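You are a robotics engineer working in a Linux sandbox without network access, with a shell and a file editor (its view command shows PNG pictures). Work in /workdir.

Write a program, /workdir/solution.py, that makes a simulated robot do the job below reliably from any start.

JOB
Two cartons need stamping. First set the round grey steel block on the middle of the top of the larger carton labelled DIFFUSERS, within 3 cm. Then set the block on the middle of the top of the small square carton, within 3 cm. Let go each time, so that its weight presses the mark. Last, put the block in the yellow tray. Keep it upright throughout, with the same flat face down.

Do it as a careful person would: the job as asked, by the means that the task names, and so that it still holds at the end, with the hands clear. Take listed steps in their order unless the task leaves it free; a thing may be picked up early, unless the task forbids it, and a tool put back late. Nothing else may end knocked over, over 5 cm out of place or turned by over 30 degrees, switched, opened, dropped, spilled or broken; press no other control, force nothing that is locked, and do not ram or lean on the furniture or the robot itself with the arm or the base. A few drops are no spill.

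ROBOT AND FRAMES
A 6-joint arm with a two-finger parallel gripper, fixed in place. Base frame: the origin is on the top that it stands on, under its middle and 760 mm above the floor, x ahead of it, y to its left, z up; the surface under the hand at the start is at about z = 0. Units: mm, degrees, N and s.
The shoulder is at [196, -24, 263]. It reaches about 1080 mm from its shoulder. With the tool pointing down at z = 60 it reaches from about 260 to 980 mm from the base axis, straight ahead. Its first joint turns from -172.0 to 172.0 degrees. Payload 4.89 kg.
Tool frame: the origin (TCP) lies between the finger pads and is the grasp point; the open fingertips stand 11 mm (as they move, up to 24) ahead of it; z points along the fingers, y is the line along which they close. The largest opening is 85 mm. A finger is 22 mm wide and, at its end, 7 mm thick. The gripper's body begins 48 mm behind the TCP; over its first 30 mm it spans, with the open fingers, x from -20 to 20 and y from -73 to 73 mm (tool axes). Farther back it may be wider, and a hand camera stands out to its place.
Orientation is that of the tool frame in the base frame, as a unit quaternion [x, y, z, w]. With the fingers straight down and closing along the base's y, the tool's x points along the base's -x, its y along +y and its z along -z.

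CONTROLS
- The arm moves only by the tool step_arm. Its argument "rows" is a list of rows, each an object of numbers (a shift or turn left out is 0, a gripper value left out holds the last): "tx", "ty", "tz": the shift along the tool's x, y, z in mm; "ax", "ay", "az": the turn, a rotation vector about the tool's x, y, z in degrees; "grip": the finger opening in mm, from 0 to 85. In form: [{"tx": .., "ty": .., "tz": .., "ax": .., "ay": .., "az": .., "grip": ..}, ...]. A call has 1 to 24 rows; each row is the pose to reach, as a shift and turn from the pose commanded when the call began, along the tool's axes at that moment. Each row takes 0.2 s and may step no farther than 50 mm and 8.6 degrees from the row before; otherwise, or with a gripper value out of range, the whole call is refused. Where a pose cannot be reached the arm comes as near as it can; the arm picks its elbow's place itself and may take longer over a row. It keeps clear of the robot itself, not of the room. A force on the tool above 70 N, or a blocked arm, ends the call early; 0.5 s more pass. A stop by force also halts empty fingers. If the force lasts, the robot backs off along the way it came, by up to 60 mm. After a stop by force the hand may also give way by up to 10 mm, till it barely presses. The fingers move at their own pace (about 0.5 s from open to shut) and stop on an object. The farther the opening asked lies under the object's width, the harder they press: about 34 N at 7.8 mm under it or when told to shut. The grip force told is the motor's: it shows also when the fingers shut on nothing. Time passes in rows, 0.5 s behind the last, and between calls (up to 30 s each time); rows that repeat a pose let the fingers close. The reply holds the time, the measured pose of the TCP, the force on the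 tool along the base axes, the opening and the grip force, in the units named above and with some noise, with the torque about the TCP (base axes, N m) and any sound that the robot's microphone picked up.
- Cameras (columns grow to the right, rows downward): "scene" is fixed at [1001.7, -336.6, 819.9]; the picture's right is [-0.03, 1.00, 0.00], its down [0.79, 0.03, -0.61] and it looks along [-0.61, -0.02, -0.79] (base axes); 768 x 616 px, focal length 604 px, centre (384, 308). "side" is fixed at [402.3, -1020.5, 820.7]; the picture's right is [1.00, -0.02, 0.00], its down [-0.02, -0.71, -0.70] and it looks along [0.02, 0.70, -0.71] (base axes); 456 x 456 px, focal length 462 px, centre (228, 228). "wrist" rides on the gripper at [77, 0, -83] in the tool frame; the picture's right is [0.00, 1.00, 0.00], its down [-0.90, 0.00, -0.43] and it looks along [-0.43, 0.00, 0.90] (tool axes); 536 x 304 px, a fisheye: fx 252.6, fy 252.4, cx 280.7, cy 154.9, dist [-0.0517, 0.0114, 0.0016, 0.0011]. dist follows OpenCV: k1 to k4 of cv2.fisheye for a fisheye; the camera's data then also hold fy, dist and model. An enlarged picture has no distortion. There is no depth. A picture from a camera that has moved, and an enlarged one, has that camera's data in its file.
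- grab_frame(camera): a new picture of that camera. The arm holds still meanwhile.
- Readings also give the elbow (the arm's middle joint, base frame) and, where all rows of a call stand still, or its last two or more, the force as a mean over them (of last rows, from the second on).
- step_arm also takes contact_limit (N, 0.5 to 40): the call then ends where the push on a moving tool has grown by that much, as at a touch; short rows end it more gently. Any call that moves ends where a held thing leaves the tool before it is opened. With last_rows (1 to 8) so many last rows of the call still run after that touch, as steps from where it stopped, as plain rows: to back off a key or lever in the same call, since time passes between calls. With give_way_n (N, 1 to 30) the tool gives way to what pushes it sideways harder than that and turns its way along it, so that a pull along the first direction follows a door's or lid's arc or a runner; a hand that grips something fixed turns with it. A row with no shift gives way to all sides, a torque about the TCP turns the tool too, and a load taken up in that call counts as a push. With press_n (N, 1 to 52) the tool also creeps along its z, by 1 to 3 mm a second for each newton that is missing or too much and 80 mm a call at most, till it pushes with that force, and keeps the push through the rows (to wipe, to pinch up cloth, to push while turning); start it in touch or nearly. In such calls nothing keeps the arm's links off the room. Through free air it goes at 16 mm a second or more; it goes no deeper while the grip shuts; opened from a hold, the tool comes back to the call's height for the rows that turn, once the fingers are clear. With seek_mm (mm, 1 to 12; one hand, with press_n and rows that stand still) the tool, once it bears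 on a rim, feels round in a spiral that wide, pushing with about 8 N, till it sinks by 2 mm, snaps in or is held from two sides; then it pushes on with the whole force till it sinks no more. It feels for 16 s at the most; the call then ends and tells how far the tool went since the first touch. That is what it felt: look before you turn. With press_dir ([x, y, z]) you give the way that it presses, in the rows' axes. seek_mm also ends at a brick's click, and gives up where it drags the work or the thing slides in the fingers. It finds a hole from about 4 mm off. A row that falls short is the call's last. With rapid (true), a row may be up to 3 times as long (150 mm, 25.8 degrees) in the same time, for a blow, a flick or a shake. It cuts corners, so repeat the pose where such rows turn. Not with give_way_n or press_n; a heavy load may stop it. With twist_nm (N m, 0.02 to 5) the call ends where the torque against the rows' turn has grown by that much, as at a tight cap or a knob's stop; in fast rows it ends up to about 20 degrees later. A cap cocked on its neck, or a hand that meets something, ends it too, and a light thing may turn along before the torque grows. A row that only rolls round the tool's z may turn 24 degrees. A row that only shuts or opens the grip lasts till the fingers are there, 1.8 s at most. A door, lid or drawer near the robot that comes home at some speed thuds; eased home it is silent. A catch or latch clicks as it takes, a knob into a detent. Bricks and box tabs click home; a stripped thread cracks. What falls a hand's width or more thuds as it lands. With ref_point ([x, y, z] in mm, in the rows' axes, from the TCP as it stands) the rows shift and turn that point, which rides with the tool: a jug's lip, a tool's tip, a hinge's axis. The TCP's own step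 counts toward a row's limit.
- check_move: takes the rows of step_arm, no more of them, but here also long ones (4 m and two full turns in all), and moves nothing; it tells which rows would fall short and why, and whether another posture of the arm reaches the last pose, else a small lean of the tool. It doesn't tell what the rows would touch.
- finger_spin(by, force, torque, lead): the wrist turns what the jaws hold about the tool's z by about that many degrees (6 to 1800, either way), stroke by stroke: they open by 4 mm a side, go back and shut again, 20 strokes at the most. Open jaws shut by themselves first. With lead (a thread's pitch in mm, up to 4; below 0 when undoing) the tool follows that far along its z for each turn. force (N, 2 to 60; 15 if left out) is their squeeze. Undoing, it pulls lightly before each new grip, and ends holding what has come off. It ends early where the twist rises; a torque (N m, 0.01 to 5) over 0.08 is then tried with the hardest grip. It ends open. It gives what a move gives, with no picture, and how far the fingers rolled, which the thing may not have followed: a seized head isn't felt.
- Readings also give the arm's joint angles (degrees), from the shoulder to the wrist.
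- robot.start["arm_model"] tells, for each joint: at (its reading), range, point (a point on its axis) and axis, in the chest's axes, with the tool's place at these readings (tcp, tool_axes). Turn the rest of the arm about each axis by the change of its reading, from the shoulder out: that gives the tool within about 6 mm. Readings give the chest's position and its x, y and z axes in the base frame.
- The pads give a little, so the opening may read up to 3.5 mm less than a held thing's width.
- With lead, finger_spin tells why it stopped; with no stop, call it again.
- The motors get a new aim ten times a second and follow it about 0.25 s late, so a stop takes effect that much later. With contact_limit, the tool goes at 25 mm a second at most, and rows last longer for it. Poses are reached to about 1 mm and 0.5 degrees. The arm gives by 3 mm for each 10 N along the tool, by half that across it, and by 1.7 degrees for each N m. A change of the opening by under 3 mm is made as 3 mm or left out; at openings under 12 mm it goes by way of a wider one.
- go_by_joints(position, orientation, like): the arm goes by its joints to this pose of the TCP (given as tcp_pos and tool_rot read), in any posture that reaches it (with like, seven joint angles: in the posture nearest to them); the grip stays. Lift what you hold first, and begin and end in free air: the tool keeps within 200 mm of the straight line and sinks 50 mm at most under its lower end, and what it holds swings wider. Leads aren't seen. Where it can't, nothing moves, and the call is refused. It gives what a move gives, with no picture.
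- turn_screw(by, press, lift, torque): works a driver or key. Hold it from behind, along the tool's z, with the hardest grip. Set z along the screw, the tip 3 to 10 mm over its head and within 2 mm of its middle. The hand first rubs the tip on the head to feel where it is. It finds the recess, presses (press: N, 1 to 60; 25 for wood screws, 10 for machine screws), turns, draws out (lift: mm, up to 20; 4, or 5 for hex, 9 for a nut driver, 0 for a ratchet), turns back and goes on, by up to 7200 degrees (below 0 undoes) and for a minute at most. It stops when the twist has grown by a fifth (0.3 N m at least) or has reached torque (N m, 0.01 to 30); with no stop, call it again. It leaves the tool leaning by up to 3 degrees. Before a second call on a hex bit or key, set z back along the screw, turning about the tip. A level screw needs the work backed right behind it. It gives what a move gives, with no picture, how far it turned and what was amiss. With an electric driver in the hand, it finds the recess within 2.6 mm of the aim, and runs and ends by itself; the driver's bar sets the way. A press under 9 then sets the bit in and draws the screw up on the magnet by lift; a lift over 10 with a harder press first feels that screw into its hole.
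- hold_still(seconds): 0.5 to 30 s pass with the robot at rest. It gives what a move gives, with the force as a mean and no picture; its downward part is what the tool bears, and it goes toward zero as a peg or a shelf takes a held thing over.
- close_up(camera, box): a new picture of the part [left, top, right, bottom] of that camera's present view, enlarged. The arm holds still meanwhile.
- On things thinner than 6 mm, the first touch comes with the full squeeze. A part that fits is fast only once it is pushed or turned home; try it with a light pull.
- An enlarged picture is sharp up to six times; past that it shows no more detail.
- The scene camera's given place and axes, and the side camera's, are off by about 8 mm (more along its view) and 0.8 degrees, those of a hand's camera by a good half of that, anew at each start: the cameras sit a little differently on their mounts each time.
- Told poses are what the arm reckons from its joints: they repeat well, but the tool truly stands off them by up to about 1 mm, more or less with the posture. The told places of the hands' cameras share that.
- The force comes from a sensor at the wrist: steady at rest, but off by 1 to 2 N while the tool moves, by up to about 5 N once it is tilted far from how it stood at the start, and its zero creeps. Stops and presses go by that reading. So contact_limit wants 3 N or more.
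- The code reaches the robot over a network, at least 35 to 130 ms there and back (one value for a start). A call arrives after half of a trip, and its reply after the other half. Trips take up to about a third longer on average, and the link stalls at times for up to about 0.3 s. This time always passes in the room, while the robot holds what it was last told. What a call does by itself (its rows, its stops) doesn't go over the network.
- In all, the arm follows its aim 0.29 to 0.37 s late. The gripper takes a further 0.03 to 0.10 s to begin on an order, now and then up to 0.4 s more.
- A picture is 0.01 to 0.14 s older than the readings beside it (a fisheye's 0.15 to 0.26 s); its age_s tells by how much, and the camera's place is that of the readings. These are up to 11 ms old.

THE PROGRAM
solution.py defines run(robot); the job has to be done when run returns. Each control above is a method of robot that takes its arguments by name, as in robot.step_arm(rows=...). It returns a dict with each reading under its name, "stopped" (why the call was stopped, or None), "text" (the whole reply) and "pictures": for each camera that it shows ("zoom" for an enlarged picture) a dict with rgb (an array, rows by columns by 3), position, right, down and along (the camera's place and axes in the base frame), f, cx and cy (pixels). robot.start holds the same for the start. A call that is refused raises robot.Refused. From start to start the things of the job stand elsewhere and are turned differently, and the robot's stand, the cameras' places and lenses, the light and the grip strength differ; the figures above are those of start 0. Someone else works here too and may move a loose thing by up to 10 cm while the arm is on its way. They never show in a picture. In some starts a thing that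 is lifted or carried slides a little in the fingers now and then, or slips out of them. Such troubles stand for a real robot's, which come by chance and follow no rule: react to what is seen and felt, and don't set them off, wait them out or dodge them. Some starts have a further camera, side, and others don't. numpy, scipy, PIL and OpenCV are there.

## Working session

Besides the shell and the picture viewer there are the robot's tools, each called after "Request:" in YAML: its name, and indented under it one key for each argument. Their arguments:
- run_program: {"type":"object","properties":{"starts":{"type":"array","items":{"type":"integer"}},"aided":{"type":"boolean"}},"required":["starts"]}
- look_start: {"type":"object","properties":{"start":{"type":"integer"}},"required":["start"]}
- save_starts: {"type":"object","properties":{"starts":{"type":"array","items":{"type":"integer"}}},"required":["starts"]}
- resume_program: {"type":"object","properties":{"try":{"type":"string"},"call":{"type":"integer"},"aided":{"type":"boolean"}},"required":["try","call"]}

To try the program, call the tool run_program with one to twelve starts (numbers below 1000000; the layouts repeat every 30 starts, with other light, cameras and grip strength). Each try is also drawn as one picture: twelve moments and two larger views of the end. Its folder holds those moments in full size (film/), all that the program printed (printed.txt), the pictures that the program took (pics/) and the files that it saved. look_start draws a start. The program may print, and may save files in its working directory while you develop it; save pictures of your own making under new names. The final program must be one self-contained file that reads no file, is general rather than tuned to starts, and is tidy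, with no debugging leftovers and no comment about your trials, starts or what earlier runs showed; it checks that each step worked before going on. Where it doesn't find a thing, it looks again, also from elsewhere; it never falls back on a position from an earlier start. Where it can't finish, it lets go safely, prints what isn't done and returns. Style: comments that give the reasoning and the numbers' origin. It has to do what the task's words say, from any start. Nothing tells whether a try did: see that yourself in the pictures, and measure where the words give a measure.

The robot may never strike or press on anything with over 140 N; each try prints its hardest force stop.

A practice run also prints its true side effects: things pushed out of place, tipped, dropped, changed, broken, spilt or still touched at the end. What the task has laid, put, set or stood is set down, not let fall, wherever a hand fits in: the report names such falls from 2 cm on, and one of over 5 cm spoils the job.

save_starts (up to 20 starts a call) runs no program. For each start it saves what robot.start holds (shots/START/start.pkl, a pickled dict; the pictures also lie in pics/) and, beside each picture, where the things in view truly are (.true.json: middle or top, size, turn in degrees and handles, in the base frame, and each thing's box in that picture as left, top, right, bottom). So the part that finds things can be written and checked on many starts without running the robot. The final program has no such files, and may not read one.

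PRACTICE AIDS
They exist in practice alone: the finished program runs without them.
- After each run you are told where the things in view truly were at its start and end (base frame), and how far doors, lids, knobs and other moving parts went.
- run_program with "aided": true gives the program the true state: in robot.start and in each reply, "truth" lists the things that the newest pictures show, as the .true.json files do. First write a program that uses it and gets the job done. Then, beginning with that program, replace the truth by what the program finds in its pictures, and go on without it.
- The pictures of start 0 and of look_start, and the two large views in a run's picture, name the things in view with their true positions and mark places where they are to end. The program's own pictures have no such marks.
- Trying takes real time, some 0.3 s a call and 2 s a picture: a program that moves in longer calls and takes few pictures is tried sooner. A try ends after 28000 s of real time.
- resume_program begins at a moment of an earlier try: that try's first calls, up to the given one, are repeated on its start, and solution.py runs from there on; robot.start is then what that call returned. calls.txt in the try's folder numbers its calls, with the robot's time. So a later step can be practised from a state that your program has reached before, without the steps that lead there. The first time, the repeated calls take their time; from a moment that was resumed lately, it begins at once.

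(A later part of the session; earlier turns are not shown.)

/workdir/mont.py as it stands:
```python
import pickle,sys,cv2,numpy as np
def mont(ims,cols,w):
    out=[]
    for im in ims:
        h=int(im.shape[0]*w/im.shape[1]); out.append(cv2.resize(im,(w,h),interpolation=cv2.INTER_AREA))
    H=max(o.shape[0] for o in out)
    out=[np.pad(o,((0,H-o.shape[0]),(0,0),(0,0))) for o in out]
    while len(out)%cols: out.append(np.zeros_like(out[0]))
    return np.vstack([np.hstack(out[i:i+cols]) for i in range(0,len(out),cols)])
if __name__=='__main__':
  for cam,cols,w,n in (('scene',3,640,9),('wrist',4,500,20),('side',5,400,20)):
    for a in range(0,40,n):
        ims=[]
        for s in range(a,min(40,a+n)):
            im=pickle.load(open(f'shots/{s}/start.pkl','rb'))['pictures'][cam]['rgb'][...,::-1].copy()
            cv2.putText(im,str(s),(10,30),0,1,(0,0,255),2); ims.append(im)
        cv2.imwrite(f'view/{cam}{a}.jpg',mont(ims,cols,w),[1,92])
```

Request:
run_program:
  starts: [1050,1051,1052,1053,1054,1055,1056,1057,1058,1059]

```text
start 1050: the program ran to its end; ended at 128 s after 124 calls; force stops 0; side effects: none; picture: runs/021_start1050/film.png
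truly, at the start (base frame, mm): steel bench block middle [522.0, -304.0, 11.0], turned 78.0 degrees; stock box middle [326.0, -566.0, 55.0], turned -129.0 degrees; small cardboard box middle [667.0, -443.0, 30.0], turned -8.0 degrees; yellow parts tray middle [290.0, -301.0, 14.0], turned 84.0 degrees
truly, at the end (base frame, mm): steel bench block middle [288.0, -302.0, 15.0], turned 107.0 degrees; stock box middle [326.0, -566.0, 55.0], turned -129.0 degrees; small cardboard box middle [667.0, -443.0, 30.0], turned -8.0 degrees; yellow parts tray middle [290.0, -301.0, 14.0], turned 85.0 degrees; insulating tape roll middle [632.0, -236.0, 9.0], turned 135.0 degrees
The block was set down and let go: large carton.
The block was set down and let go: small carton.
The block was set down and let go: yellow tray.

start 1051: the program ran to its end; ended at 167 s after 165 calls; force stops 0; side effects: none; picture: runs/021_start1051/film.png
truly, at the start (base frame, mm): steel bench block middle [354.0, -117.0, 11.0], turned 170.0 degrees; stock box middle [339.0, -652.0, 55.0], turned 39.0 degrees; small cardboard box middle [646.0, -392.0, 30.0], turned -159.0 degrees; yellow parts tray middle [453.0, -305.0, 14.0], turned -69.0 degrees
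truly, at the end (base frame, mm): steel bench block middle [450.0, -304.0, 15.0], turned -149.0 degrees; stock box middle [339.0, -652.0, 55.0], turned 39.0 degrees; small cardboard box middle [646.0, -392.0, 30.0], turned -159.0 degrees; yellow parts tray middle [454.0, -305.0, 14.0], turned -69.0 degrees; insulating tape roll middle [598.0, -202.0, 9.0], turned 135.0 degrees
The block slipped out of the fingers.
The block was set down and let go: large carton.
The block was set down and let go: small carton.
The block was set down and let go: yellow tray.

start 1052: the program ran to its end; ended at 132 s after 130 calls; force stops 0; side effects: none; picture: runs/021_start1052/film.png
truly, at the start (base frame, mm): steel bench block middle [568.0, -156.0, 11.0], turned -48.0 degrees; stock box middle [468.0, -621.0, 55.0], turned -137.0 degrees; small cardboard box middle [451.0, -395.0, 30.0], turned 144.0 degrees; yellow parts tray middle [277.0, -324.0, 14.0], turned -39.0 degrees; insulating tape roll middle [489.0, -93.0, 9.0], turned 135.0 degrees
truly, at the end (base frame, mm): steel bench block middle [278.0, -324.0, 15.0], turned -157.0 degrees; stock box middle [468.0, -621.0, 55.0], turned -137.0 degrees; small cardboard box middle [451.0, -395.0, 30.0], turned 144.0 degrees; yellow parts tray middle [277.0, -324.0, 14.0], turned -39.0 degrees; insulating tape roll middle [489.0, -93.0, 9.0], turned 135.0 degrees
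The block was set down and let go: large carton.
The block was set down and let go: small carton.
The block was set down and let go: yellow tray.

start 1053: the program ran to its end; ended at 139 s after 143 calls; force stops 0; side effects: none; picture: runs/021_start1053/film.png
truly, at the start (base frame, mm): steel bench block middle [565.0, -442.0, 11.0], turned 112.0 degrees; stock box middle [450.0, -689.0, 55.0], turned -93.0 degrees; small cardboard box middle [668.0, -303.0, 30.0], turned 79.0 degrees; yellow parts tray middle [389.0, -263.0, 14.0], turned 171.0 degrees; insulating tape roll middle [588.0, -192.0, 9.0], turned 135.0 degrees
truly, at the end (base frame, mm): steel bench block middle [388.0, -262.0, 15.0], turned 49.0 degrees; stock box middle [450.0, -689.0, 55.0], turned -93.0 degrees; small cardboard box middle [668.0, -303.0, 30.0], turned 79.0 degrees; yellow parts tray middle [389.0, -263.0, 14.0], turned 171.0 degrees; insulating tape roll middle [588.0, -192.0, 9.0], turned 135.0 degrees
The block was set down and let go: large carton.
The block was set down and let go: small carton.
The block slipped out of the fingers.
The block was set down and let go: yellow tray.

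start 1054: the program ran to its end; ended at 132 s after 133 calls; force stops 0; side effects: none; picture: runs/021_start1054/film.png
truly, at the start (base frame, mm): steel bench block middle [431.0, -452.0, 11.0], turned 148.0 degrees; stock box middle [376.0, -694.0, 55.0], turned 141.0 degrees; small cardboard box middle [636.0, -271.0, 30.0], turned 171.0 degrees; yellow parts tray middle [171.0, -488.0, 14.0], turned -122.0 degrees; insulating tape roll middle [487.0, -206.0, 9.0], turned 135.0 degrees
truly, at the end (base frame, mm): steel bench block middle [170.0, -488.0, 15.0], turned 173.0 degrees; stock box middle [376.0, -694.0, 55.0], turned 141.0 degrees; small cardboard box middle [636.0, -271.0, 30.0], turned 171.0 degrees; yellow parts tray middle [171.0, -488.0, 14.0], turned -122.0 degrees
The block was set down and let go: large carton.
The block was set down and let go: small carton.
The block was set down and let go: yellow tray.

start 1055: the program ran to its end; ended at 172 s after 175 calls; force stops 0; side effects: none; picture: runs/021_start1055/film.png
truly, at the start (base frame, mm): steel bench block middle [370.0, -339.0, 11.0], turned -128.0 degrees; stock box middle [365.0, -576.0, 55.0], turned 151.0 degrees; small cardboard box middle [527.0, -458.0, 30.0], turned 35.0 degrees; yellow parts tray middle [197.0, -406.0, 14.0], turned -50.0 degrees; insulating tape roll middle [573.0, -247.0, 9.0], turned 135.0 degrees
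truly, at the end (base frame, mm): steel bench block middle [195.0, -408.0, 15.0], turned -112.0 degrees; stock box middle [289.0, -603.0, 55.0], turned 148.0 degrees; small cardboard box middle [528.0, -458.0, 30.0], turned 35.0 degrees; yellow parts tray middle [197.0, -406.0, 14.0], turned -50.0 degrees
The block slipped out of the fingers.
The block was set down and let go: large carton.
The block slipped out of the fingers.
The block was set down and let go: small carton.
The block was set down and let go: yellow tray.

start 1056: the program ran to its end; ended at 148 s after 150 calls; force stops 0; side effects: none; picture: runs/021_start1056/film.png
truly, at the start (base frame, mm): steel bench block middle [226.0, -247.0, 11.0], turned 53.0 degrees; stock box middle [496.0, -606.0, 55.0], turned -29.0 degrees; small cardboard box middle [687.0, -326.0, 30.0], turned 67.0 degrees; yellow parts tray middle [304.0, -383.0, 14.0], turned 36.0 degrees; insulating tape roll middle [484.0, -209.0, 9.0], turned 135.0 degrees
truly, at the end (base frame, mm): steel bench block middle [300.0, -386.0, 15.0], turned 60.0 degrees; stock box middle [496.0, -606.0, 55.0], turned -29.0 degrees; small cardboard box middle [686.0, -327.0, 30.0], turned 67.0 degrees; yellow parts tray middle [304.0, -383.0, 14.0], turned 36.0 degrees; insulating tape roll middle [484.0, -209.0, 9.0], turned 135.0 degrees
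The block was set down and let go: large carton.
The block was set down and let go: small carton.
The block slipped out of the fingers.
The block was set down and let go: yellow tray.

start 1057: the program ran to its end; ended at 155 s after 141 calls; force stops 0; side effects: none; picture: runs/021_start1057/film.png
truly, at the start (base frame, mm): steel bench block middle [370.0, -89.0, 11.0], turned -43.0 degrees; stock box middle [744.0, -299.0, 55.0], turned -21.0 degrees; small cardboard box middle [753.0, 71.0, 30.0], turned 67.0 degrees; yellow parts tray middle [135.0, -283.0, 14.0], turned -162.0 degrees; insulating tape roll middle [371.0, 80.0, 9.0], turned -180.0 degrees
truly, at the end (base frame, mm): steel bench block middle [136.0, -281.0, 15.0], turned -142.0 degrees; stock box middle [744.0, -299.0, 55.0], turned -21.0 degrees; small cardboard box middle [753.0, 71.0, 30.0], turned 67.0 degrees; yellow parts tray middle [135.0, -283.0, 14.0], turned -162.0 degrees
The block was set down and let go: large carton.
The block was set down and let go: small carton.
The block was set down and let go: yellow tray.

start 1058: the program ran to its end; ended at 126 s after 128 calls; force stops 0; side effects: none; picture: runs/021_start1058/film.png
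truly, at the start (base frame, mm): steel bench block middle [363.0, 131.0, 11.0], turned 167.0 degrees; stock box middle [523.0, -470.0, 55.0], turned 27.0 degrees; small cardboard box middle [667.0, -152.0, 30.0], turned -139.0 degrees; yellow parts tray middle [444.0, -116.0, 14.0], turned 0.0 degrees; insulating tape roll middle [507.0, 30.0, 9.0], turned 135.0 degrees
truly, at the end (base frame, mm): steel bench block middle [442.0, -118.0, 15.0], turned 57.0 degrees; stock box middle [523.0, -470.0, 55.0], turned 27.0 degrees; small cardboard box middle [667.0, -152.0, 30.0], turned -139.0 degrees; yellow parts tray middle [444.0, -116.0, 14.0], turned 0.0 degrees; insulating tape roll middle [507.0, 30.0, 9.0], turned 135.0 degrees
The block was set down and let go: large carton.
The block was set down and let go: small carton.
The block was set down and let go: yellow tray.

start 1059: the program ran to its end; ended at 137 s after 136 calls; force stops 0; side effects: none; picture: runs/021_start1059/film.png
truly, at the start (base frame, mm): steel bench block middle [349.0, -317.0, 11.0], turned -125.0 degrees; stock box middle [430.0, -659.0, 55.0], turned 139.0 degrees; small cardboard box middle [660.0, -247.0, 30.0], turned 1.0 degrees; yellow parts tray middle [144.0, -359.0, 14.0], turned -70.0 degrees
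truly, at the end (base frame, mm): steel bench block middle [143.0, -362.0, 15.0], turned 122.0 degrees; stock box middle [430.0, -659.0, 55.0], turned 139.0 degrees; small cardboard box middle [660.0, -247.0, 30.0], turned 1.0 degrees; yellow parts tray middle [144.0, -359.0, 14.0], turned -70.0 degrees; insulating tape roll middle [479.0, -214.0, 9.0], turned 135.0 degrees
The block was set down and let go: large carton.
The block was set down and let go: small carton.
The block was set down and let go: yellow tray.
```

```bash
cd /workdir && OMP_NUM_THREADS=1 python verify.py 021 "1050 326 -566 667 -443" "1051 339 -652 646 -392" "1052 468 -621 451 -395" "1053 450 -689 668 -303" "1054 376 -694 636 -271" "1055 289 -603 528 -458" "1056 496 -606 687 -326" "1057 744 -299 753 71" "1058 523 -470 667 -152" "1059 430 -659 660 -247"
```

```text
1050 large 2.5 mm at 71.1 s; small 1.4 mm at 109.3 s
1051 large 7.9 mm at 117.0 s; small 6.4 mm at 154.6 s
1052 large 0.9 mm at 75.2 s; small 2.1 mm at 111.2 s
1053 large 8.1 mm at 68.2 s; small 4.4 mm at 102.2 s
1054 large 3.0 mm at 68.9 s; small 2.1 mm at 109.4 s
1055 large 7.4 mm at 90.8 s; small 2.0 mm at 157.4 s
1056 large 3.3 mm at 77.7 s; small 5.1 mm at 112.6 s
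1057 large 5.9 mm at 84.7 s; small 3.7 mm at 124.6 s
1058 large 5.2 mm at 72.8 s; small 7.7 mm at 106.8 s
1059 large 3.6 mm at 71.7 s; small 5.2 mm at 112.7 s
```

View /workdir/view/verify.jpg

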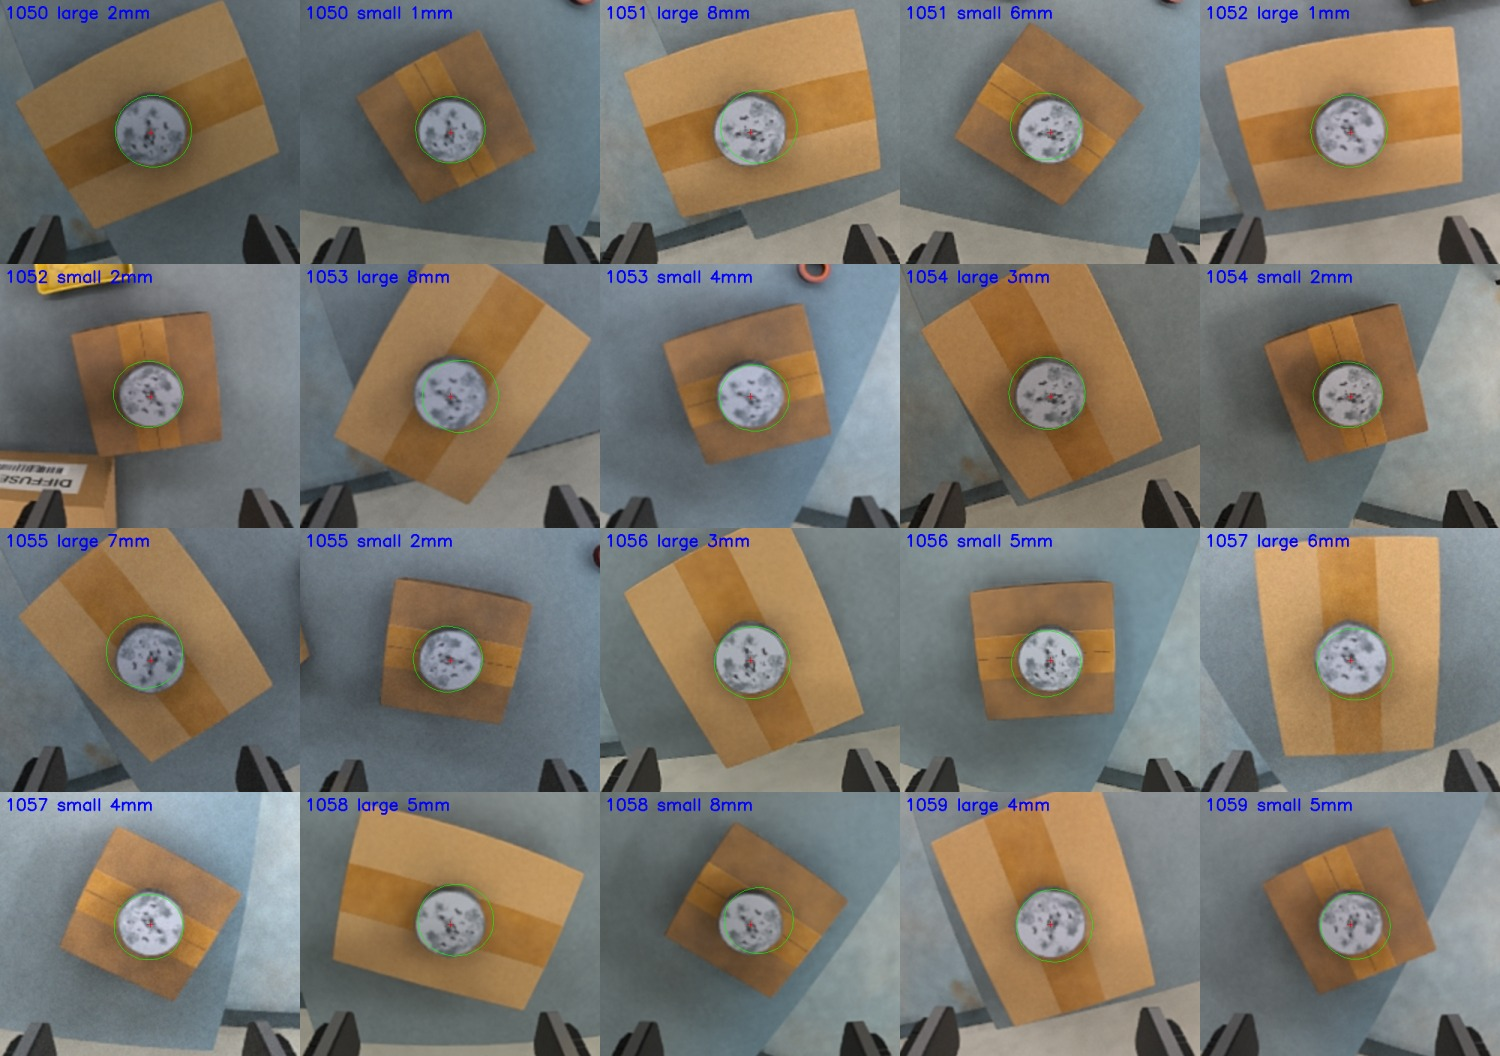

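View /workdir/runs/021_start1055/film.png

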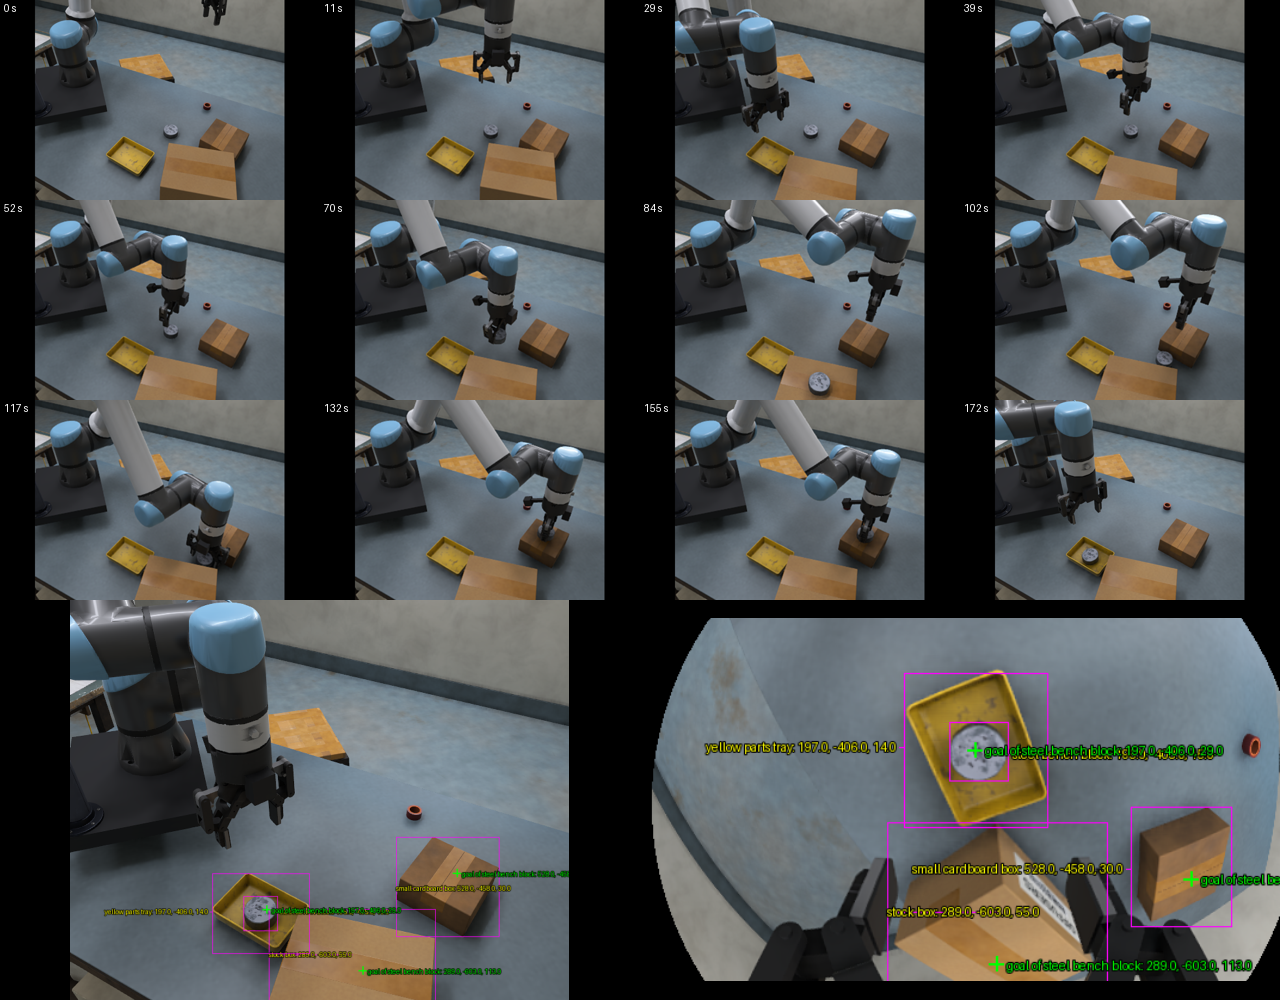

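Request:
run_program:
  starts: [1060,1061,1062,1063,1064,1065,1066,1067,1068,1069]

```text
start 1060: the program ran to its end; ended at 172 s after 169 calls; force stops 0; side effects: none; picture: runs/022_start1060/film.png
truly, at the start (base frame, mm): steel bench block middle [446.0, -151.0, 11.0], turned 178.0 degrees; stock box middle [423.0, -602.0, 55.0], turned -136.0 degrees; small cardboard box middle [518.0, -286.0, 30.0], turned 99.0 degrees; yellow parts tray middle [288.0, -324.0, 14.0], turned 32.0 degrees; insulating tape roll middle [615.0, -148.0, 9.0], turned 135.0 degrees
truly, at the end (base frame, mm): steel bench block middle [270.0, -333.0, 15.0], turned 67.0 degrees; stock box middle [423.0, -603.0, 55.0], turned -136.0 degrees; small cardboard box middle [518.0, -286.0, 30.0], turned 99.0 degrees; yellow parts tray middle [269.0, -333.0, 14.0], turned 26.0 degrees; insulating tape roll middle [615.0, -148.0, 9.0], turned 135.0 degrees
The block slipped out of the fingers.
The block was set down and let go: large carton.
The block was set down and let go: small carton.
The block slipped out of the fingers.
The block was set down and let go: yellow tray.

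start 1061: the program ran to its end; ended at 142 s after 151 calls; force stops 0; side effects: none; picture: runs/022_start1061/film.png
truly, at the start (base frame, mm): steel bench block middle [60.0, 357.0, 11.0], turned -46.0 degrees; stock box middle [395.0, 491.0, 55.0], turned 139.0 degrees; small cardboard box middle [294.0, 817.0, 30.0], turned -64.0 degrees; yellow parts tray middle [90.0, 540.0, 14.0], turned 74.0 degrees; insulating tape roll middle [42.0, 651.0, 9.0], turned -135.0 degrees
truly, at the end (base frame, mm): steel bench block middle [91.0, 539.0, 15.0], turned 31.0 degrees; stock box middle [395.0, 491.0, 55.0], turned 139.0 degrees; small cardboard box middle [294.0, 817.0, 30.0], turned -65.0 degrees; yellow parts tray middle [90.0, 540.0, 14.0], turned 74.0 degrees; insulating tape roll middle [42.0, 651.0, 9.0], turned -135.0 degrees
The block was set down and let go: large carton.
The block was set down and let go: small carton.
The block was set down and let go: yellow tray.

start 1062: the program ran to its end; ended at 142 s after 131 calls; force stops 0; side effects: none; picture: runs/022_start1062/film.png
truly, at the start (base frame, mm): steel bench block middle [564.0, -540.0, 11.0], turned -163.0 degrees; stock box middle [380.0, -750.0, 55.0], turned -29.0 degrees; small cardboard box middle [663.0, -450.0, 30.0], turned 47.0 degrees; yellow parts tray middle [188.0, -479.0, 14.0], turned -35.0 degrees
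truly, at the end (base frame, mm): steel bench block middle [189.0, -481.0, 15.0], turned -170.0 degrees; stock box middle [380.0, -750.0, 55.0], turned -29.0 degrees; small cardboard box middle [663.0, -450.0, 30.0], turned 47.0 degrees; yellow parts tray middle [188.0, -479.0, 14.0], turned -35.0 degrees
The block was set down and let go: large carton.
The block was set down and let go: small carton.
The block was set down and let go: yellow tray.

start 1063: the program ran to its end; ended at 148 s after 143 calls; force stops 0; side effects: none; picture: runs/022_start1063/film.png
truly, at the start (base frame, mm): steel bench block middle [323.0, 451.0, 11.0], turned 107.0 degrees; stock box middle [384.0, 793.0, 55.0], turned -57.0 degrees; small cardboard box middle [27.0, 624.0, 30.0], turned 150.0 degrees; yellow parts tray middle [366.0, 244.0, 14.0], turned 124.0 degrees; insulating tape roll middle [19.0, 490.0, 9.0], turned -90.0 degrees
truly, at the end (base frame, mm): steel bench block middle [367.0, 242.0, 15.0], turned 79.0 degrees; stock box middle [384.0, 793.0, 55.0], turned -57.0 degrees; small cardboard box middle [27.0, 624.0, 30.0], turned 150.0 degrees; yellow parts tray middle [366.0, 244.0, 14.0], turned 124.0 degrees
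The block was set down and let go: large carton.
The block was set down and let go: small carton.
The block was set down and let go: yellow tray.

start 1064: the program ran to its end; ended at 126 s after 132 calls; force stops 0; side effects: none; picture: runs/022_start1064/film.png
truly, at the start (base frame, mm): steel bench block middle [509.0, -42.0, 11.0], turned 74.0 degrees; stock box middle [737.0, -280.0, 55.0], turned 86.0 degrees; small cardboard box middle [739.0, 44.0, 30.0], turned 86.0 degrees; yellow parts tray middle [430.0, -265.0, 14.0], turned -175.0 degrees
truly, at the end (base frame, mm): steel bench block middle [430.0, -267.0, 15.0], turned -5.0 degrees; stock box middle [737.0, -280.0, 55.0], turned 86.0 degrees; small cardboard box middle [739.0, 44.0, 30.0], turned 86.0 degrees; yellow parts tray middle [430.0, -265.0, 14.0], turned -175.0 degrees; insulating tape roll middle [574.0, 80.0, 9.0], turned -180.0 degrees
The block was set down and let go: large carton.
The block was set down and let go: small carton.
The block was set down and let go: yellow tray.

start 1065: the program ran to its end; ended at 144 s after 139 calls; force stops 0; side effects: none; picture: runs/022_start1065/film.png
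truly, at the start (base frame, mm): steel bench block middle [-8.0, 384.0, 11.0], turned -49.0 degrees; stock box middle [551.0, 510.0, 55.0], turned 142.0 degrees; small cardboard box middle [387.0, 719.0, 30.0], turned 61.0 degrees; yellow parts tray middle [278.0, 431.0, 14.0], turned 0.0 degrees; insulating tape roll middle [45.0, 648.0, 9.0], turned -135.0 degrees
truly, at the end (base frame, mm): steel bench block middle [279.0, 431.0, 15.0], turned -57.0 degrees; stock box middle [551.0, 510.0, 55.0], turned 142.0 degrees; small cardboard box middle [387.0, 719.0, 30.0], turned 61.0 degrees; yellow parts tray middle [278.0, 431.0, 14.0], turned 0.0 degrees; insulating tape roll middle [45.0, 648.0, 9.0], turned -135.0 degrees
The block was set down and let go: large carton.
The block was set down and let go: small carton.
The block was set down and let go: yellow tray.

start 1066: the program ran to its end; ended at 168 s after 170 calls; force stops 0; side effects: none; picture: runs/022_start1066/film.png
truly, at the start (base frame, mm): steel bench block middle [493.0, 96.0, 11.0], turned 157.0 degrees; stock box middle [702.0, -349.0, 55.0], turned -100.0 degrees; small cardboard box middle [673.0, -51.0, 30.0], turned 141.0 degrees; yellow parts tray middle [304.0, -202.0, 14.0], turned -116.0 degrees
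truly, at the end (base frame, mm): steel bench block middle [304.0, -204.0, 15.0], turned 106.0 degrees; stock box middle [702.0, -349.0, 55.0], turned -100.0 degrees; small cardboard box middle [673.0, -51.0, 30.0], turned 141.0 degrees; yellow parts tray middle [303.0, -200.0, 14.0], turned -116.0 degrees; insulating tape roll middle [393.0, 80.0, 9.0], turned -180.0 degrees
The block slipped out of the fingers.
The block slipped out of the fingers.
The block was set down and let go: large carton.
The block was set down and let go: small carton.
The block was set down and let go: yellow tray.

start 1067: the program ran to its end; ended at 129 s after 125 calls; force stops 0; side effects: none; picture: runs/022_start1067/film.png
truly, at the start (base frame, mm): steel bench block middle [419.0, -347.0, 11.0], turned -144.0 degrees; stock box middle [344.0, -595.0, 55.0], turned -47.0 degrees; small cardboard box middle [569.0, -246.0, 30.0], turned 19.0 degrees; yellow parts tray middle [333.0, -234.0, 14.0], turned 45.0 degrees; insulating tape roll middle [620.0, -73.0, 9.0], turned 135.0 degrees
truly, at the end (base frame, mm): steel bench block middle [332.0, -234.0, 15.0], turned -140.0 degrees; stock box middle [344.0, -595.0, 55.0], turned -47.0 degrees; small cardboard box middle [569.0, -246.0, 30.0], turned 19.0 degrees; yellow parts tray middle [333.0, -234.0, 14.0], turned 45.0 degrees; insulating tape roll middle [620.0, -73.0, 9.0], turned 135.0 degrees
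The block was set down and let go: large carton.
The block was set down and let go: small carton.
The block was set down and let go: yellow tray.

start 1068: the program ran to its end; ended at 146 s after 145 calls; force stops 0; side effects: none; picture: runs/022_start1068/film.png
truly, at the start (base frame, mm): steel bench block middle [324.0, 126.0, 11.0], turned -173.0 degrees; stock box middle [760.0, -329.0, 55.0], turned -99.0 degrees; small cardboard box middle [584.0, 110.0, 30.0], turned -10.0 degrees; yellow parts tray middle [287.0, -188.0, 14.0], turned -29.0 degrees; insulating tape roll middle [410.0, 80.0, 9.0], turned -180.0 degrees
truly, at the end (base frame, mm): steel bench block middle [291.0, -187.0, 15.0], turned 53.0 degrees; stock box middle [760.0, -329.0, 55.0], turned -99.0 degrees; small cardboard box middle [584.0, 110.0, 30.0], turned -10.0 degrees; yellow parts tray middle [287.0, -188.0, 14.0], turned -29.0 degrees; insulating tape roll middle [410.0, 80.0, 9.0], turned -180.0 degrees
The block was set down and let go: large carton.
The block was set down and let go: small carton.
The block was set down and let go: yellow tray.

start 1069: the program ran to its end; ended at 112 s after 116 calls; force stops 0; side effects: none; picture: runs/022_start1069/film.png
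truly, at the start (base frame, mm): steel bench block middle [474.0, -402.0, 11.0], turned -65.0 degrees; stock box middle [506.0, -648.0, 55.0], turned -135.0 degrees; small cardboard box middle [591.0, -468.0, 30.0], turned 46.0 degrees; yellow parts tray middle [348.0, -515.0, 14.0], turned -16.0 degrees; insulating tape roll middle [634.0, -238.0, 9.0], turned 135.0 degrees
truly, at the end (base frame, mm): steel bench block middle [353.0, -513.0, 15.0], turned -120.0 degrees; stock box middle [506.0, -648.0, 55.0], turned -135.0 degrees; small cardboard box middle [591.0, -468.0, 30.0], turned 46.0 degrees; yellow parts tray middle [348.0, -515.0, 14.0], turned -16.0 degrees; insulating tape roll middle [634.0, -238.0, 9.0], turned 135.0 degrees
The block was set down and let go: large carton.
The block was set down and let go: small carton.
The block was set down and let go: yellow tray.
```

Request:
run_program:
  starts: [1070,1071,1072,1073,1074,1075,1076,1077,1078,1079]

```text
start 1070: the program ran to its end; ended at 132 s after 135 calls; force stops 0; side effects: none; picture: runs/023_start1070/film.png
truly, at the start (base frame, mm): steel bench block middle [488.0, -376.0, 11.0], turned -94.0 degrees; stock box middle [420.0, -725.0, 55.0], turned -136.0 degrees; small cardboard box middle [756.0, -330.0, 30.0], turned -35.0 degrees; yellow parts tray middle [182.0, -513.0, 14.0], turned 26.0 degrees
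truly, at the end (base frame, mm): steel bench block middle [181.0, -513.0, 15.0], turned -118.0 degrees; stock box middle [420.0, -726.0, 55.0], turned -136.0 degrees; small cardboard box middle [756.0, -330.0, 30.0], turned -35.0 degrees; yellow parts tray middle [182.0, -513.0, 14.0], turned 27.0 degrees
The block was set down and let go: large carton.
The block was set down and let go: small carton.
The block was set down and let go: yellow tray.

start 1071: the program ran to its end; ended at 137 s after 130 calls; force stops 0; side effects: none; picture: runs/023_start1071/film.png
truly, at the start (base frame, mm): steel bench block middle [225.0, -396.0, 11.0], turned -10.0 degrees; stock box middle [65.0, -800.0, 55.0], turned -171.0 degrees; small cardboard box middle [349.0, -630.0, 30.0], turned -84.0 degrees; yellow parts tray middle [188.0, -256.0, 14.0], turned -92.0 degrees
truly, at the end (base frame, mm): steel bench block middle [189.0, -259.0, 15.0], turned 54.0 degrees; stock box middle [65.0, -800.0, 55.0], turned -171.0 degrees; small cardboard box middle [349.0, -630.0, 30.0], turned -84.0 degrees; yellow parts tray middle [188.0, -255.0, 14.0], turned -92.0 degrees; insulating tape roll middle [413.0, -490.0, 9.0], turned 90.0 degrees
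The block was set down and let go: large carton.
The block was set down and let go: small carton.
The block was set down and let go: yellow tray.

start 1072: the program ran to its end; ended at 146 s after 135 calls; force stops 0; side effects: none; picture: runs/023_start1072/film.png
truly, at the start (base frame, mm): steel bench block middle [344.0, -28.0, 11.0], turned 82.0 degrees; stock box middle [117.0, -505.0, 55.0], turned 148.0 degrees; small cardboard box middle [652.0, -421.0, 30.0], turned 175.0 degrees; yellow parts tray middle [274.0, -258.0, 14.0], turned -2.0 degrees; insulating tape roll middle [462.0, -137.0, 9.0], turned 135.0 degrees
truly, at the end (base frame, mm): steel bench block middle [274.0, -260.0, 15.0], turned -4.0 degrees; stock box middle [117.0, -505.0, 55.0], turned 148.0 degrees; small cardboard box middle [652.0, -422.0, 30.0], turned 175.0 degrees; yellow parts tray middle [273.0, -258.0, 14.0], turned -3.0 degrees; insulating tape roll middle [462.0, -137.0, 9.0], turned 135.0 degrees
The block was set down and let go: large carton.
The block was set down and let go: small carton.
The block was set down and let go: yellow tray.

start 1073: the program ran to its end; ended at 260 s after 244 calls; force stops 0; side effects: none; picture: runs/023_start1073/film.png
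truly, at the start (base frame, mm): steel bench block middle [216.0, 241.0, 11.0], turned -127.0 degrees; stock box middle [585.0, 369.0, 55.0], turned -124.0 degrees; small cardboard box middle [394.0, 596.0, 30.0], turned -63.0 degrees; yellow parts tray middle [363.0, 7.0, 14.0], turned -127.0 degrees
truly, at the end (base frame, mm): steel bench block middle [365.0, 6.0, 15.0], turned -21.0 degrees; stock box middle [585.0, 369.0, 55.0], turned -124.0 degrees; small cardboard box middle [394.0, 596.0, 30.0], turned -63.0 degrees; yellow parts tray middle [362.0, 7.0, 14.0], turned -128.0 degrees
The block slipped out of the fingers.
The block was set down and let go: large carton.
The block slipped out of the fingers.
The block slipped out of the fingers.
The block slipped out of the fingers.
The block was set down and let go: small carton.
The block slipped out of the fingers.
The block was set down and let go: yellow tray.

start 1074: the program ran to its end; ended at 131 s after 131 calls; force stops 0; side effects: none; picture: runs/023_start1074/film.png
truly, at the start (base frame, mm): steel bench block middle [421.0, -143.0, 11.0], turned -123.0 degrees; stock box middle [455.0, -674.0, 55.0], turned -175.0 degrees; small cardboard box middle [593.0, -356.0, 30.0], turned -147.0 degrees; yellow parts tray middle [150.0, -419.0, 14.0], turned 97.0 degrees
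truly, at the end (base frame, mm): steel bench block middle [152.0, -420.0, 15.0], turned -99.0 degrees; stock box middle [455.0, -674.0, 55.0], turned -175.0 degrees; small cardboard box middle [593.0, -356.0, 30.0], turned -147.0 degrees; yellow parts tray middle [150.0, -419.0, 14.0], turned 97.0 degrees
The block was set down and let go: large carton.
The block was set down and let go: small carton.
The block was set down and let go: yellow tray.

start 1075: the program ran to its end; ended at 119 s after 124 calls; force stops 0; side effects: none; picture: runs/023_start1075/film.png
truly, at the start (base frame, mm): steel bench block middle [479.0, -180.0, 11.0], turned -118.0 degrees; stock box middle [404.0, -668.0, 55.0], turned -133.0 degrees; small cardboard box middle [559.0, -491.0, 30.0], turned -137.0 degrees; yellow parts tray middle [371.0, -425.0, 14.0], turned -134.0 degrees; insulating tape roll middle [547.0, -146.0, 9.0], turned 135.0 degrees
truly, at the end (base frame, mm): steel bench block middle [371.0, -426.0, 15.0], turned -160.0 degrees; stock box middle [404.0, -668.0, 55.0], turned -133.0 degrees; small cardboard box middle [559.0, -491.0, 30.0], turned -137.0 degrees; yellow parts tray middle [371.0, -425.0, 14.0], turned -134.0 degrees; insulating tape roll middle [547.0, -146.0, 9.0], turned 135.0 degrees
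The block was set down and let go: large carton.
The block was set down and let go: small carton.
The block was set down and let go: yellow tray.

start 1076: the program ran to its end; ended at 151 s after 161 calls; force stops 0; side effects: none; picture: runs/023_start1076/film.png
truly, at the start (base frame, mm): steel bench block middle [623.0, -438.0, 11.0], turned 110.0 degrees; stock box middle [515.0, -657.0, 55.0], turned -135.0 degrees; small cardboard box middle [728.0, -304.0, 30.0], turned 140.0 degrees; yellow parts tray middle [479.0, -388.0, 14.0], turned -148.0 degrees
truly, at the end (base frame, mm): steel bench block middle [478.0, -389.0, 15.0], turned 100.0 degrees; stock box middle [516.0, -657.0, 55.0], turned -135.0 degrees; small cardboard box middle [728.0, -304.0, 30.0], turned 140.0 degrees; yellow parts tray middle [479.0, -388.0, 14.0], turned -148.0 degrees; insulating tape roll middle [643.0, -247.0, 9.0], turned 135.0 degrees
The block slipped out of the fingers.
The block was set down and let go: large carton.
The block slipped out of the fingers.
The block was set down and let go: small carton.
The block was set down and let go: yellow tray.

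start 1077: the program ran to its end; ended at 154 s after 148 calls; force stops 0; side effects: none; picture: runs/023_start1077/film.png
truly, at the start (base frame, mm): steel bench block middle [402.0, -338.0, 11.0], turned -146.0 degrees; stock box middle [419.0, -572.0, 55.0], turned 84.0 degrees; small cardboard box middle [672.0, -346.0, 30.0], turned 93.0 degrees; yellow parts tray middle [275.0, -213.0, 14.0], turned -47.0 degrees; insulating tape roll middle [532.0, -207.0, 9.0], turned 135.0 degrees
truly, at the end (base frame, mm): steel bench block middle [275.0, -214.0, 15.0], turned 127.0 degrees; stock box middle [419.0, -572.0, 55.0], turned 84.0 degrees; small cardboard box middle [673.0, -346.0, 30.0], turned 93.0 degrees; yellow parts tray middle [275.0, -213.0, 14.0], turned -47.0 degrees; insulating tape roll middle [532.0, -207.0, 9.0], turned 135.0 degrees
The block was set down and let go: large carton.
The block slipped out of the fingers.
The block was set down and let go: small carton.
The block was set down and let go: yellow tray.

start 1078: the program ran to its end; ended at 212 s after 204 calls; force stops 0; side effects: none; picture: runs/023_start1078/film.png
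truly, at the start (base frame, mm): steel bench block middle [510.0, -255.0, 11.0], turned -158.0 degrees; stock box middle [413.0, -588.0, 55.0], turned -115.0 degrees; small cardboard box middle [676.0, -454.0, 30.0], turned -73.0 degrees; yellow parts tray middle [286.0, -429.0, 14.0], turned 133.0 degrees; insulating tape roll middle [659.0, -263.0, 9.0], turned 135.0 degrees
truly, at the end (base frame, mm): steel bench block middle [285.0, -431.0, 15.0], turned 147.0 degrees; stock box middle [413.0, -589.0, 55.0], turned -115.0 degrees; small cardboard box middle [676.0, -454.0, 30.0], turned -73.0 degrees; yellow parts tray middle [286.0, -429.0, 14.0], turned 133.0 degrees
The block slipped out of the fingers.
The block slipped out of the fingers.
The block was set down and let go: large carton.
The block slipped out of the fingers.
The block was set down and let go: small carton.
The block slipped out of the fingers.
The block was set down and let go: yellow tray.

start 1079: the program ran to its end; ended at 170 s after 169 calls; force stops 0; side effects: none; picture: runs/023_start1079/film.png
truly, at the start (base frame, mm): steel bench block middle [432.0, 15.0, 11.0], turned 93.0 degrees; stock box middle [617.0, -265.0, 55.0], turned 153.0 degrees; small cardboard box middle [762.0, 78.0, 30.0], turned 95.0 degrees; yellow parts tray middle [259.0, -333.0, 14.0], turned 74.0 degrees; insulating tape roll middle [385.0, 80.0, 9.0], turned -180.0 degrees
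truly, at the end (base frame, mm): steel bench block middle [259.0, -333.0, 15.0], turned 61.0 degrees; stock box middle [617.0, -265.0, 55.0], turned 153.0 degrees; small cardboard box middle [762.0, 78.0, 30.0], turned 95.0 degrees; yellow parts tray middle [259.0, -334.0, 14.0], turned 74.0 degrees
The block was set down and let go: large carton.
The block was set down and let go: small carton.
The block slipped out of the fingers.
The block was set down and let go: yellow tray.
```

```bash
cd /workdir && export OMP_NUM_THREADS=1 && python verify.py 022 "1060 423 -602 518 -286" "1061 395 491 294 817" "1062 380 -750 663 -450" "1063 384 793 27 624" "1064 737 -280 739 44" "1065 551 510 387 719" "1066 702 -349 673 -51" "1067 344 -595 569 -246" "1068 760 -329 584 110" "1069 506 -648 591 -468" && cp view/verify.jpg view/verify_022.jpg && python verify.py 023 "1070 420 -725 756 -330" "1071 65 -800 349 -630" "1072 117 -505 652 -421" "1073 585 369 394 596" "1074 455 -674 593 -356" "1075 404 -668 559 -491" "1076 515 -657 728 -304" "1077 419 -572 672 -346" "1078 413 -588 676 -454" "1079 617 -265 762 78" && cp view/verify.jpg view/verify_023.jpg; cat runs/02[123]_*/printed.txt | grep -c slipped; grep -l slipped runs/02[123]_*/printed.txt | wc -l; grep -c slipped runs/023_*/printed.txt; cat runs/023_start1073/calls.txt | head -20
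```

```text
1060 large 3.9 mm at 96.0 s; small 0.7 mm at 130.3 s
1061 large 3.8 mm at 90.1 s; small 2.5 mm at 123.7 s
1062 large 3.0 mm at 79.9 s; small 3.0 mm at 120.3 s
1063 large 1.3 mm at 90.6 s; small 1.0 mm at 130.4 s
1064 large 7.8 mm at 67.8 s; small 8.1 mm at 100.5 s
1065 large 1.0 mm at 96.1 s; small 3.0 mm at 129.1 s
1066 large 1.7 mm at 122.0 s; small 1.2 mm at 155.1 s
1067 large 6.0 mm at 73.1 s; small 2.2 mm at 113.4 s
1068 large 4.7 mm at 84.1 s; small 5.9 mm at 124.3 s
1069 large 6.6 mm at 61.3 s; small 3.1 mm at 93.5 s
1070 large 9.4 mm at 71.3 s; small 7.6 mm at 112.7 s
1071 large 2.1 mm at 79.4 s; small 4.3 mm at 114.0 s
1072 large 5.5 mm at 87.9 s; small 10.1 mm at 130.3 s
1073 large 2.3 mm at 93.1 s; small 5.1 mm at 230.2 s
1074 large 9.8 mm at 75.6 s; small 3.1 mm at 110.8 s
1075 large 3.9 mm at 72.6 s; small 3.3 mm at 103.9 s
1076 large 2.7 mm at 89.4 s; small 2.9 mm at 139.5 s
1077 large 7.5 mm at 73.6 s; small 6.3 mm at 131.7 s
1078 large 1.6 mm at 123.6 s; small 0.9 mm at 175.1 s
1079 large 3.6 mm at 92.4 s; small 3.7 mm at 132.8 s
22
11
runs/023_start1070/printed.txt:0
runs/023_start1071/printed.txt:0
runs/023_start1072/printed.txt:0
runs/023_start1073/printed.txt:5
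runs/023_start1074/printed.txt:0
runs/023_start1075/printed.txt:0
runs/023_start1076/printed.txt:2
runs/023_start1077/printed.txt:1
runs/023_start1078/printed.txt:4
runs/023_start1079/printed.txt:1
1 3.0 s step_arm
2 3.0 s check_move
3 5.5 s step_arm
4 5.5 s grab_frame
5 6.1 s check_move
6 6.9 s step_arm
7 7.0 s grab_frame
8 7.3 s check_move
9 9.7 s step_arm
10 9.8 s grab_frame
11 10.2 s check_move
12 11.7 s step_arm
13 11.7 s grab_frame
14 12.0 s check_move
15 16.0 s step_arm
16 16.1 s grab_frame
17 17.3 s step_arm
18 17.3 s check_move
19 18.5 s step_arm
20 18.6 s grab_frame
```

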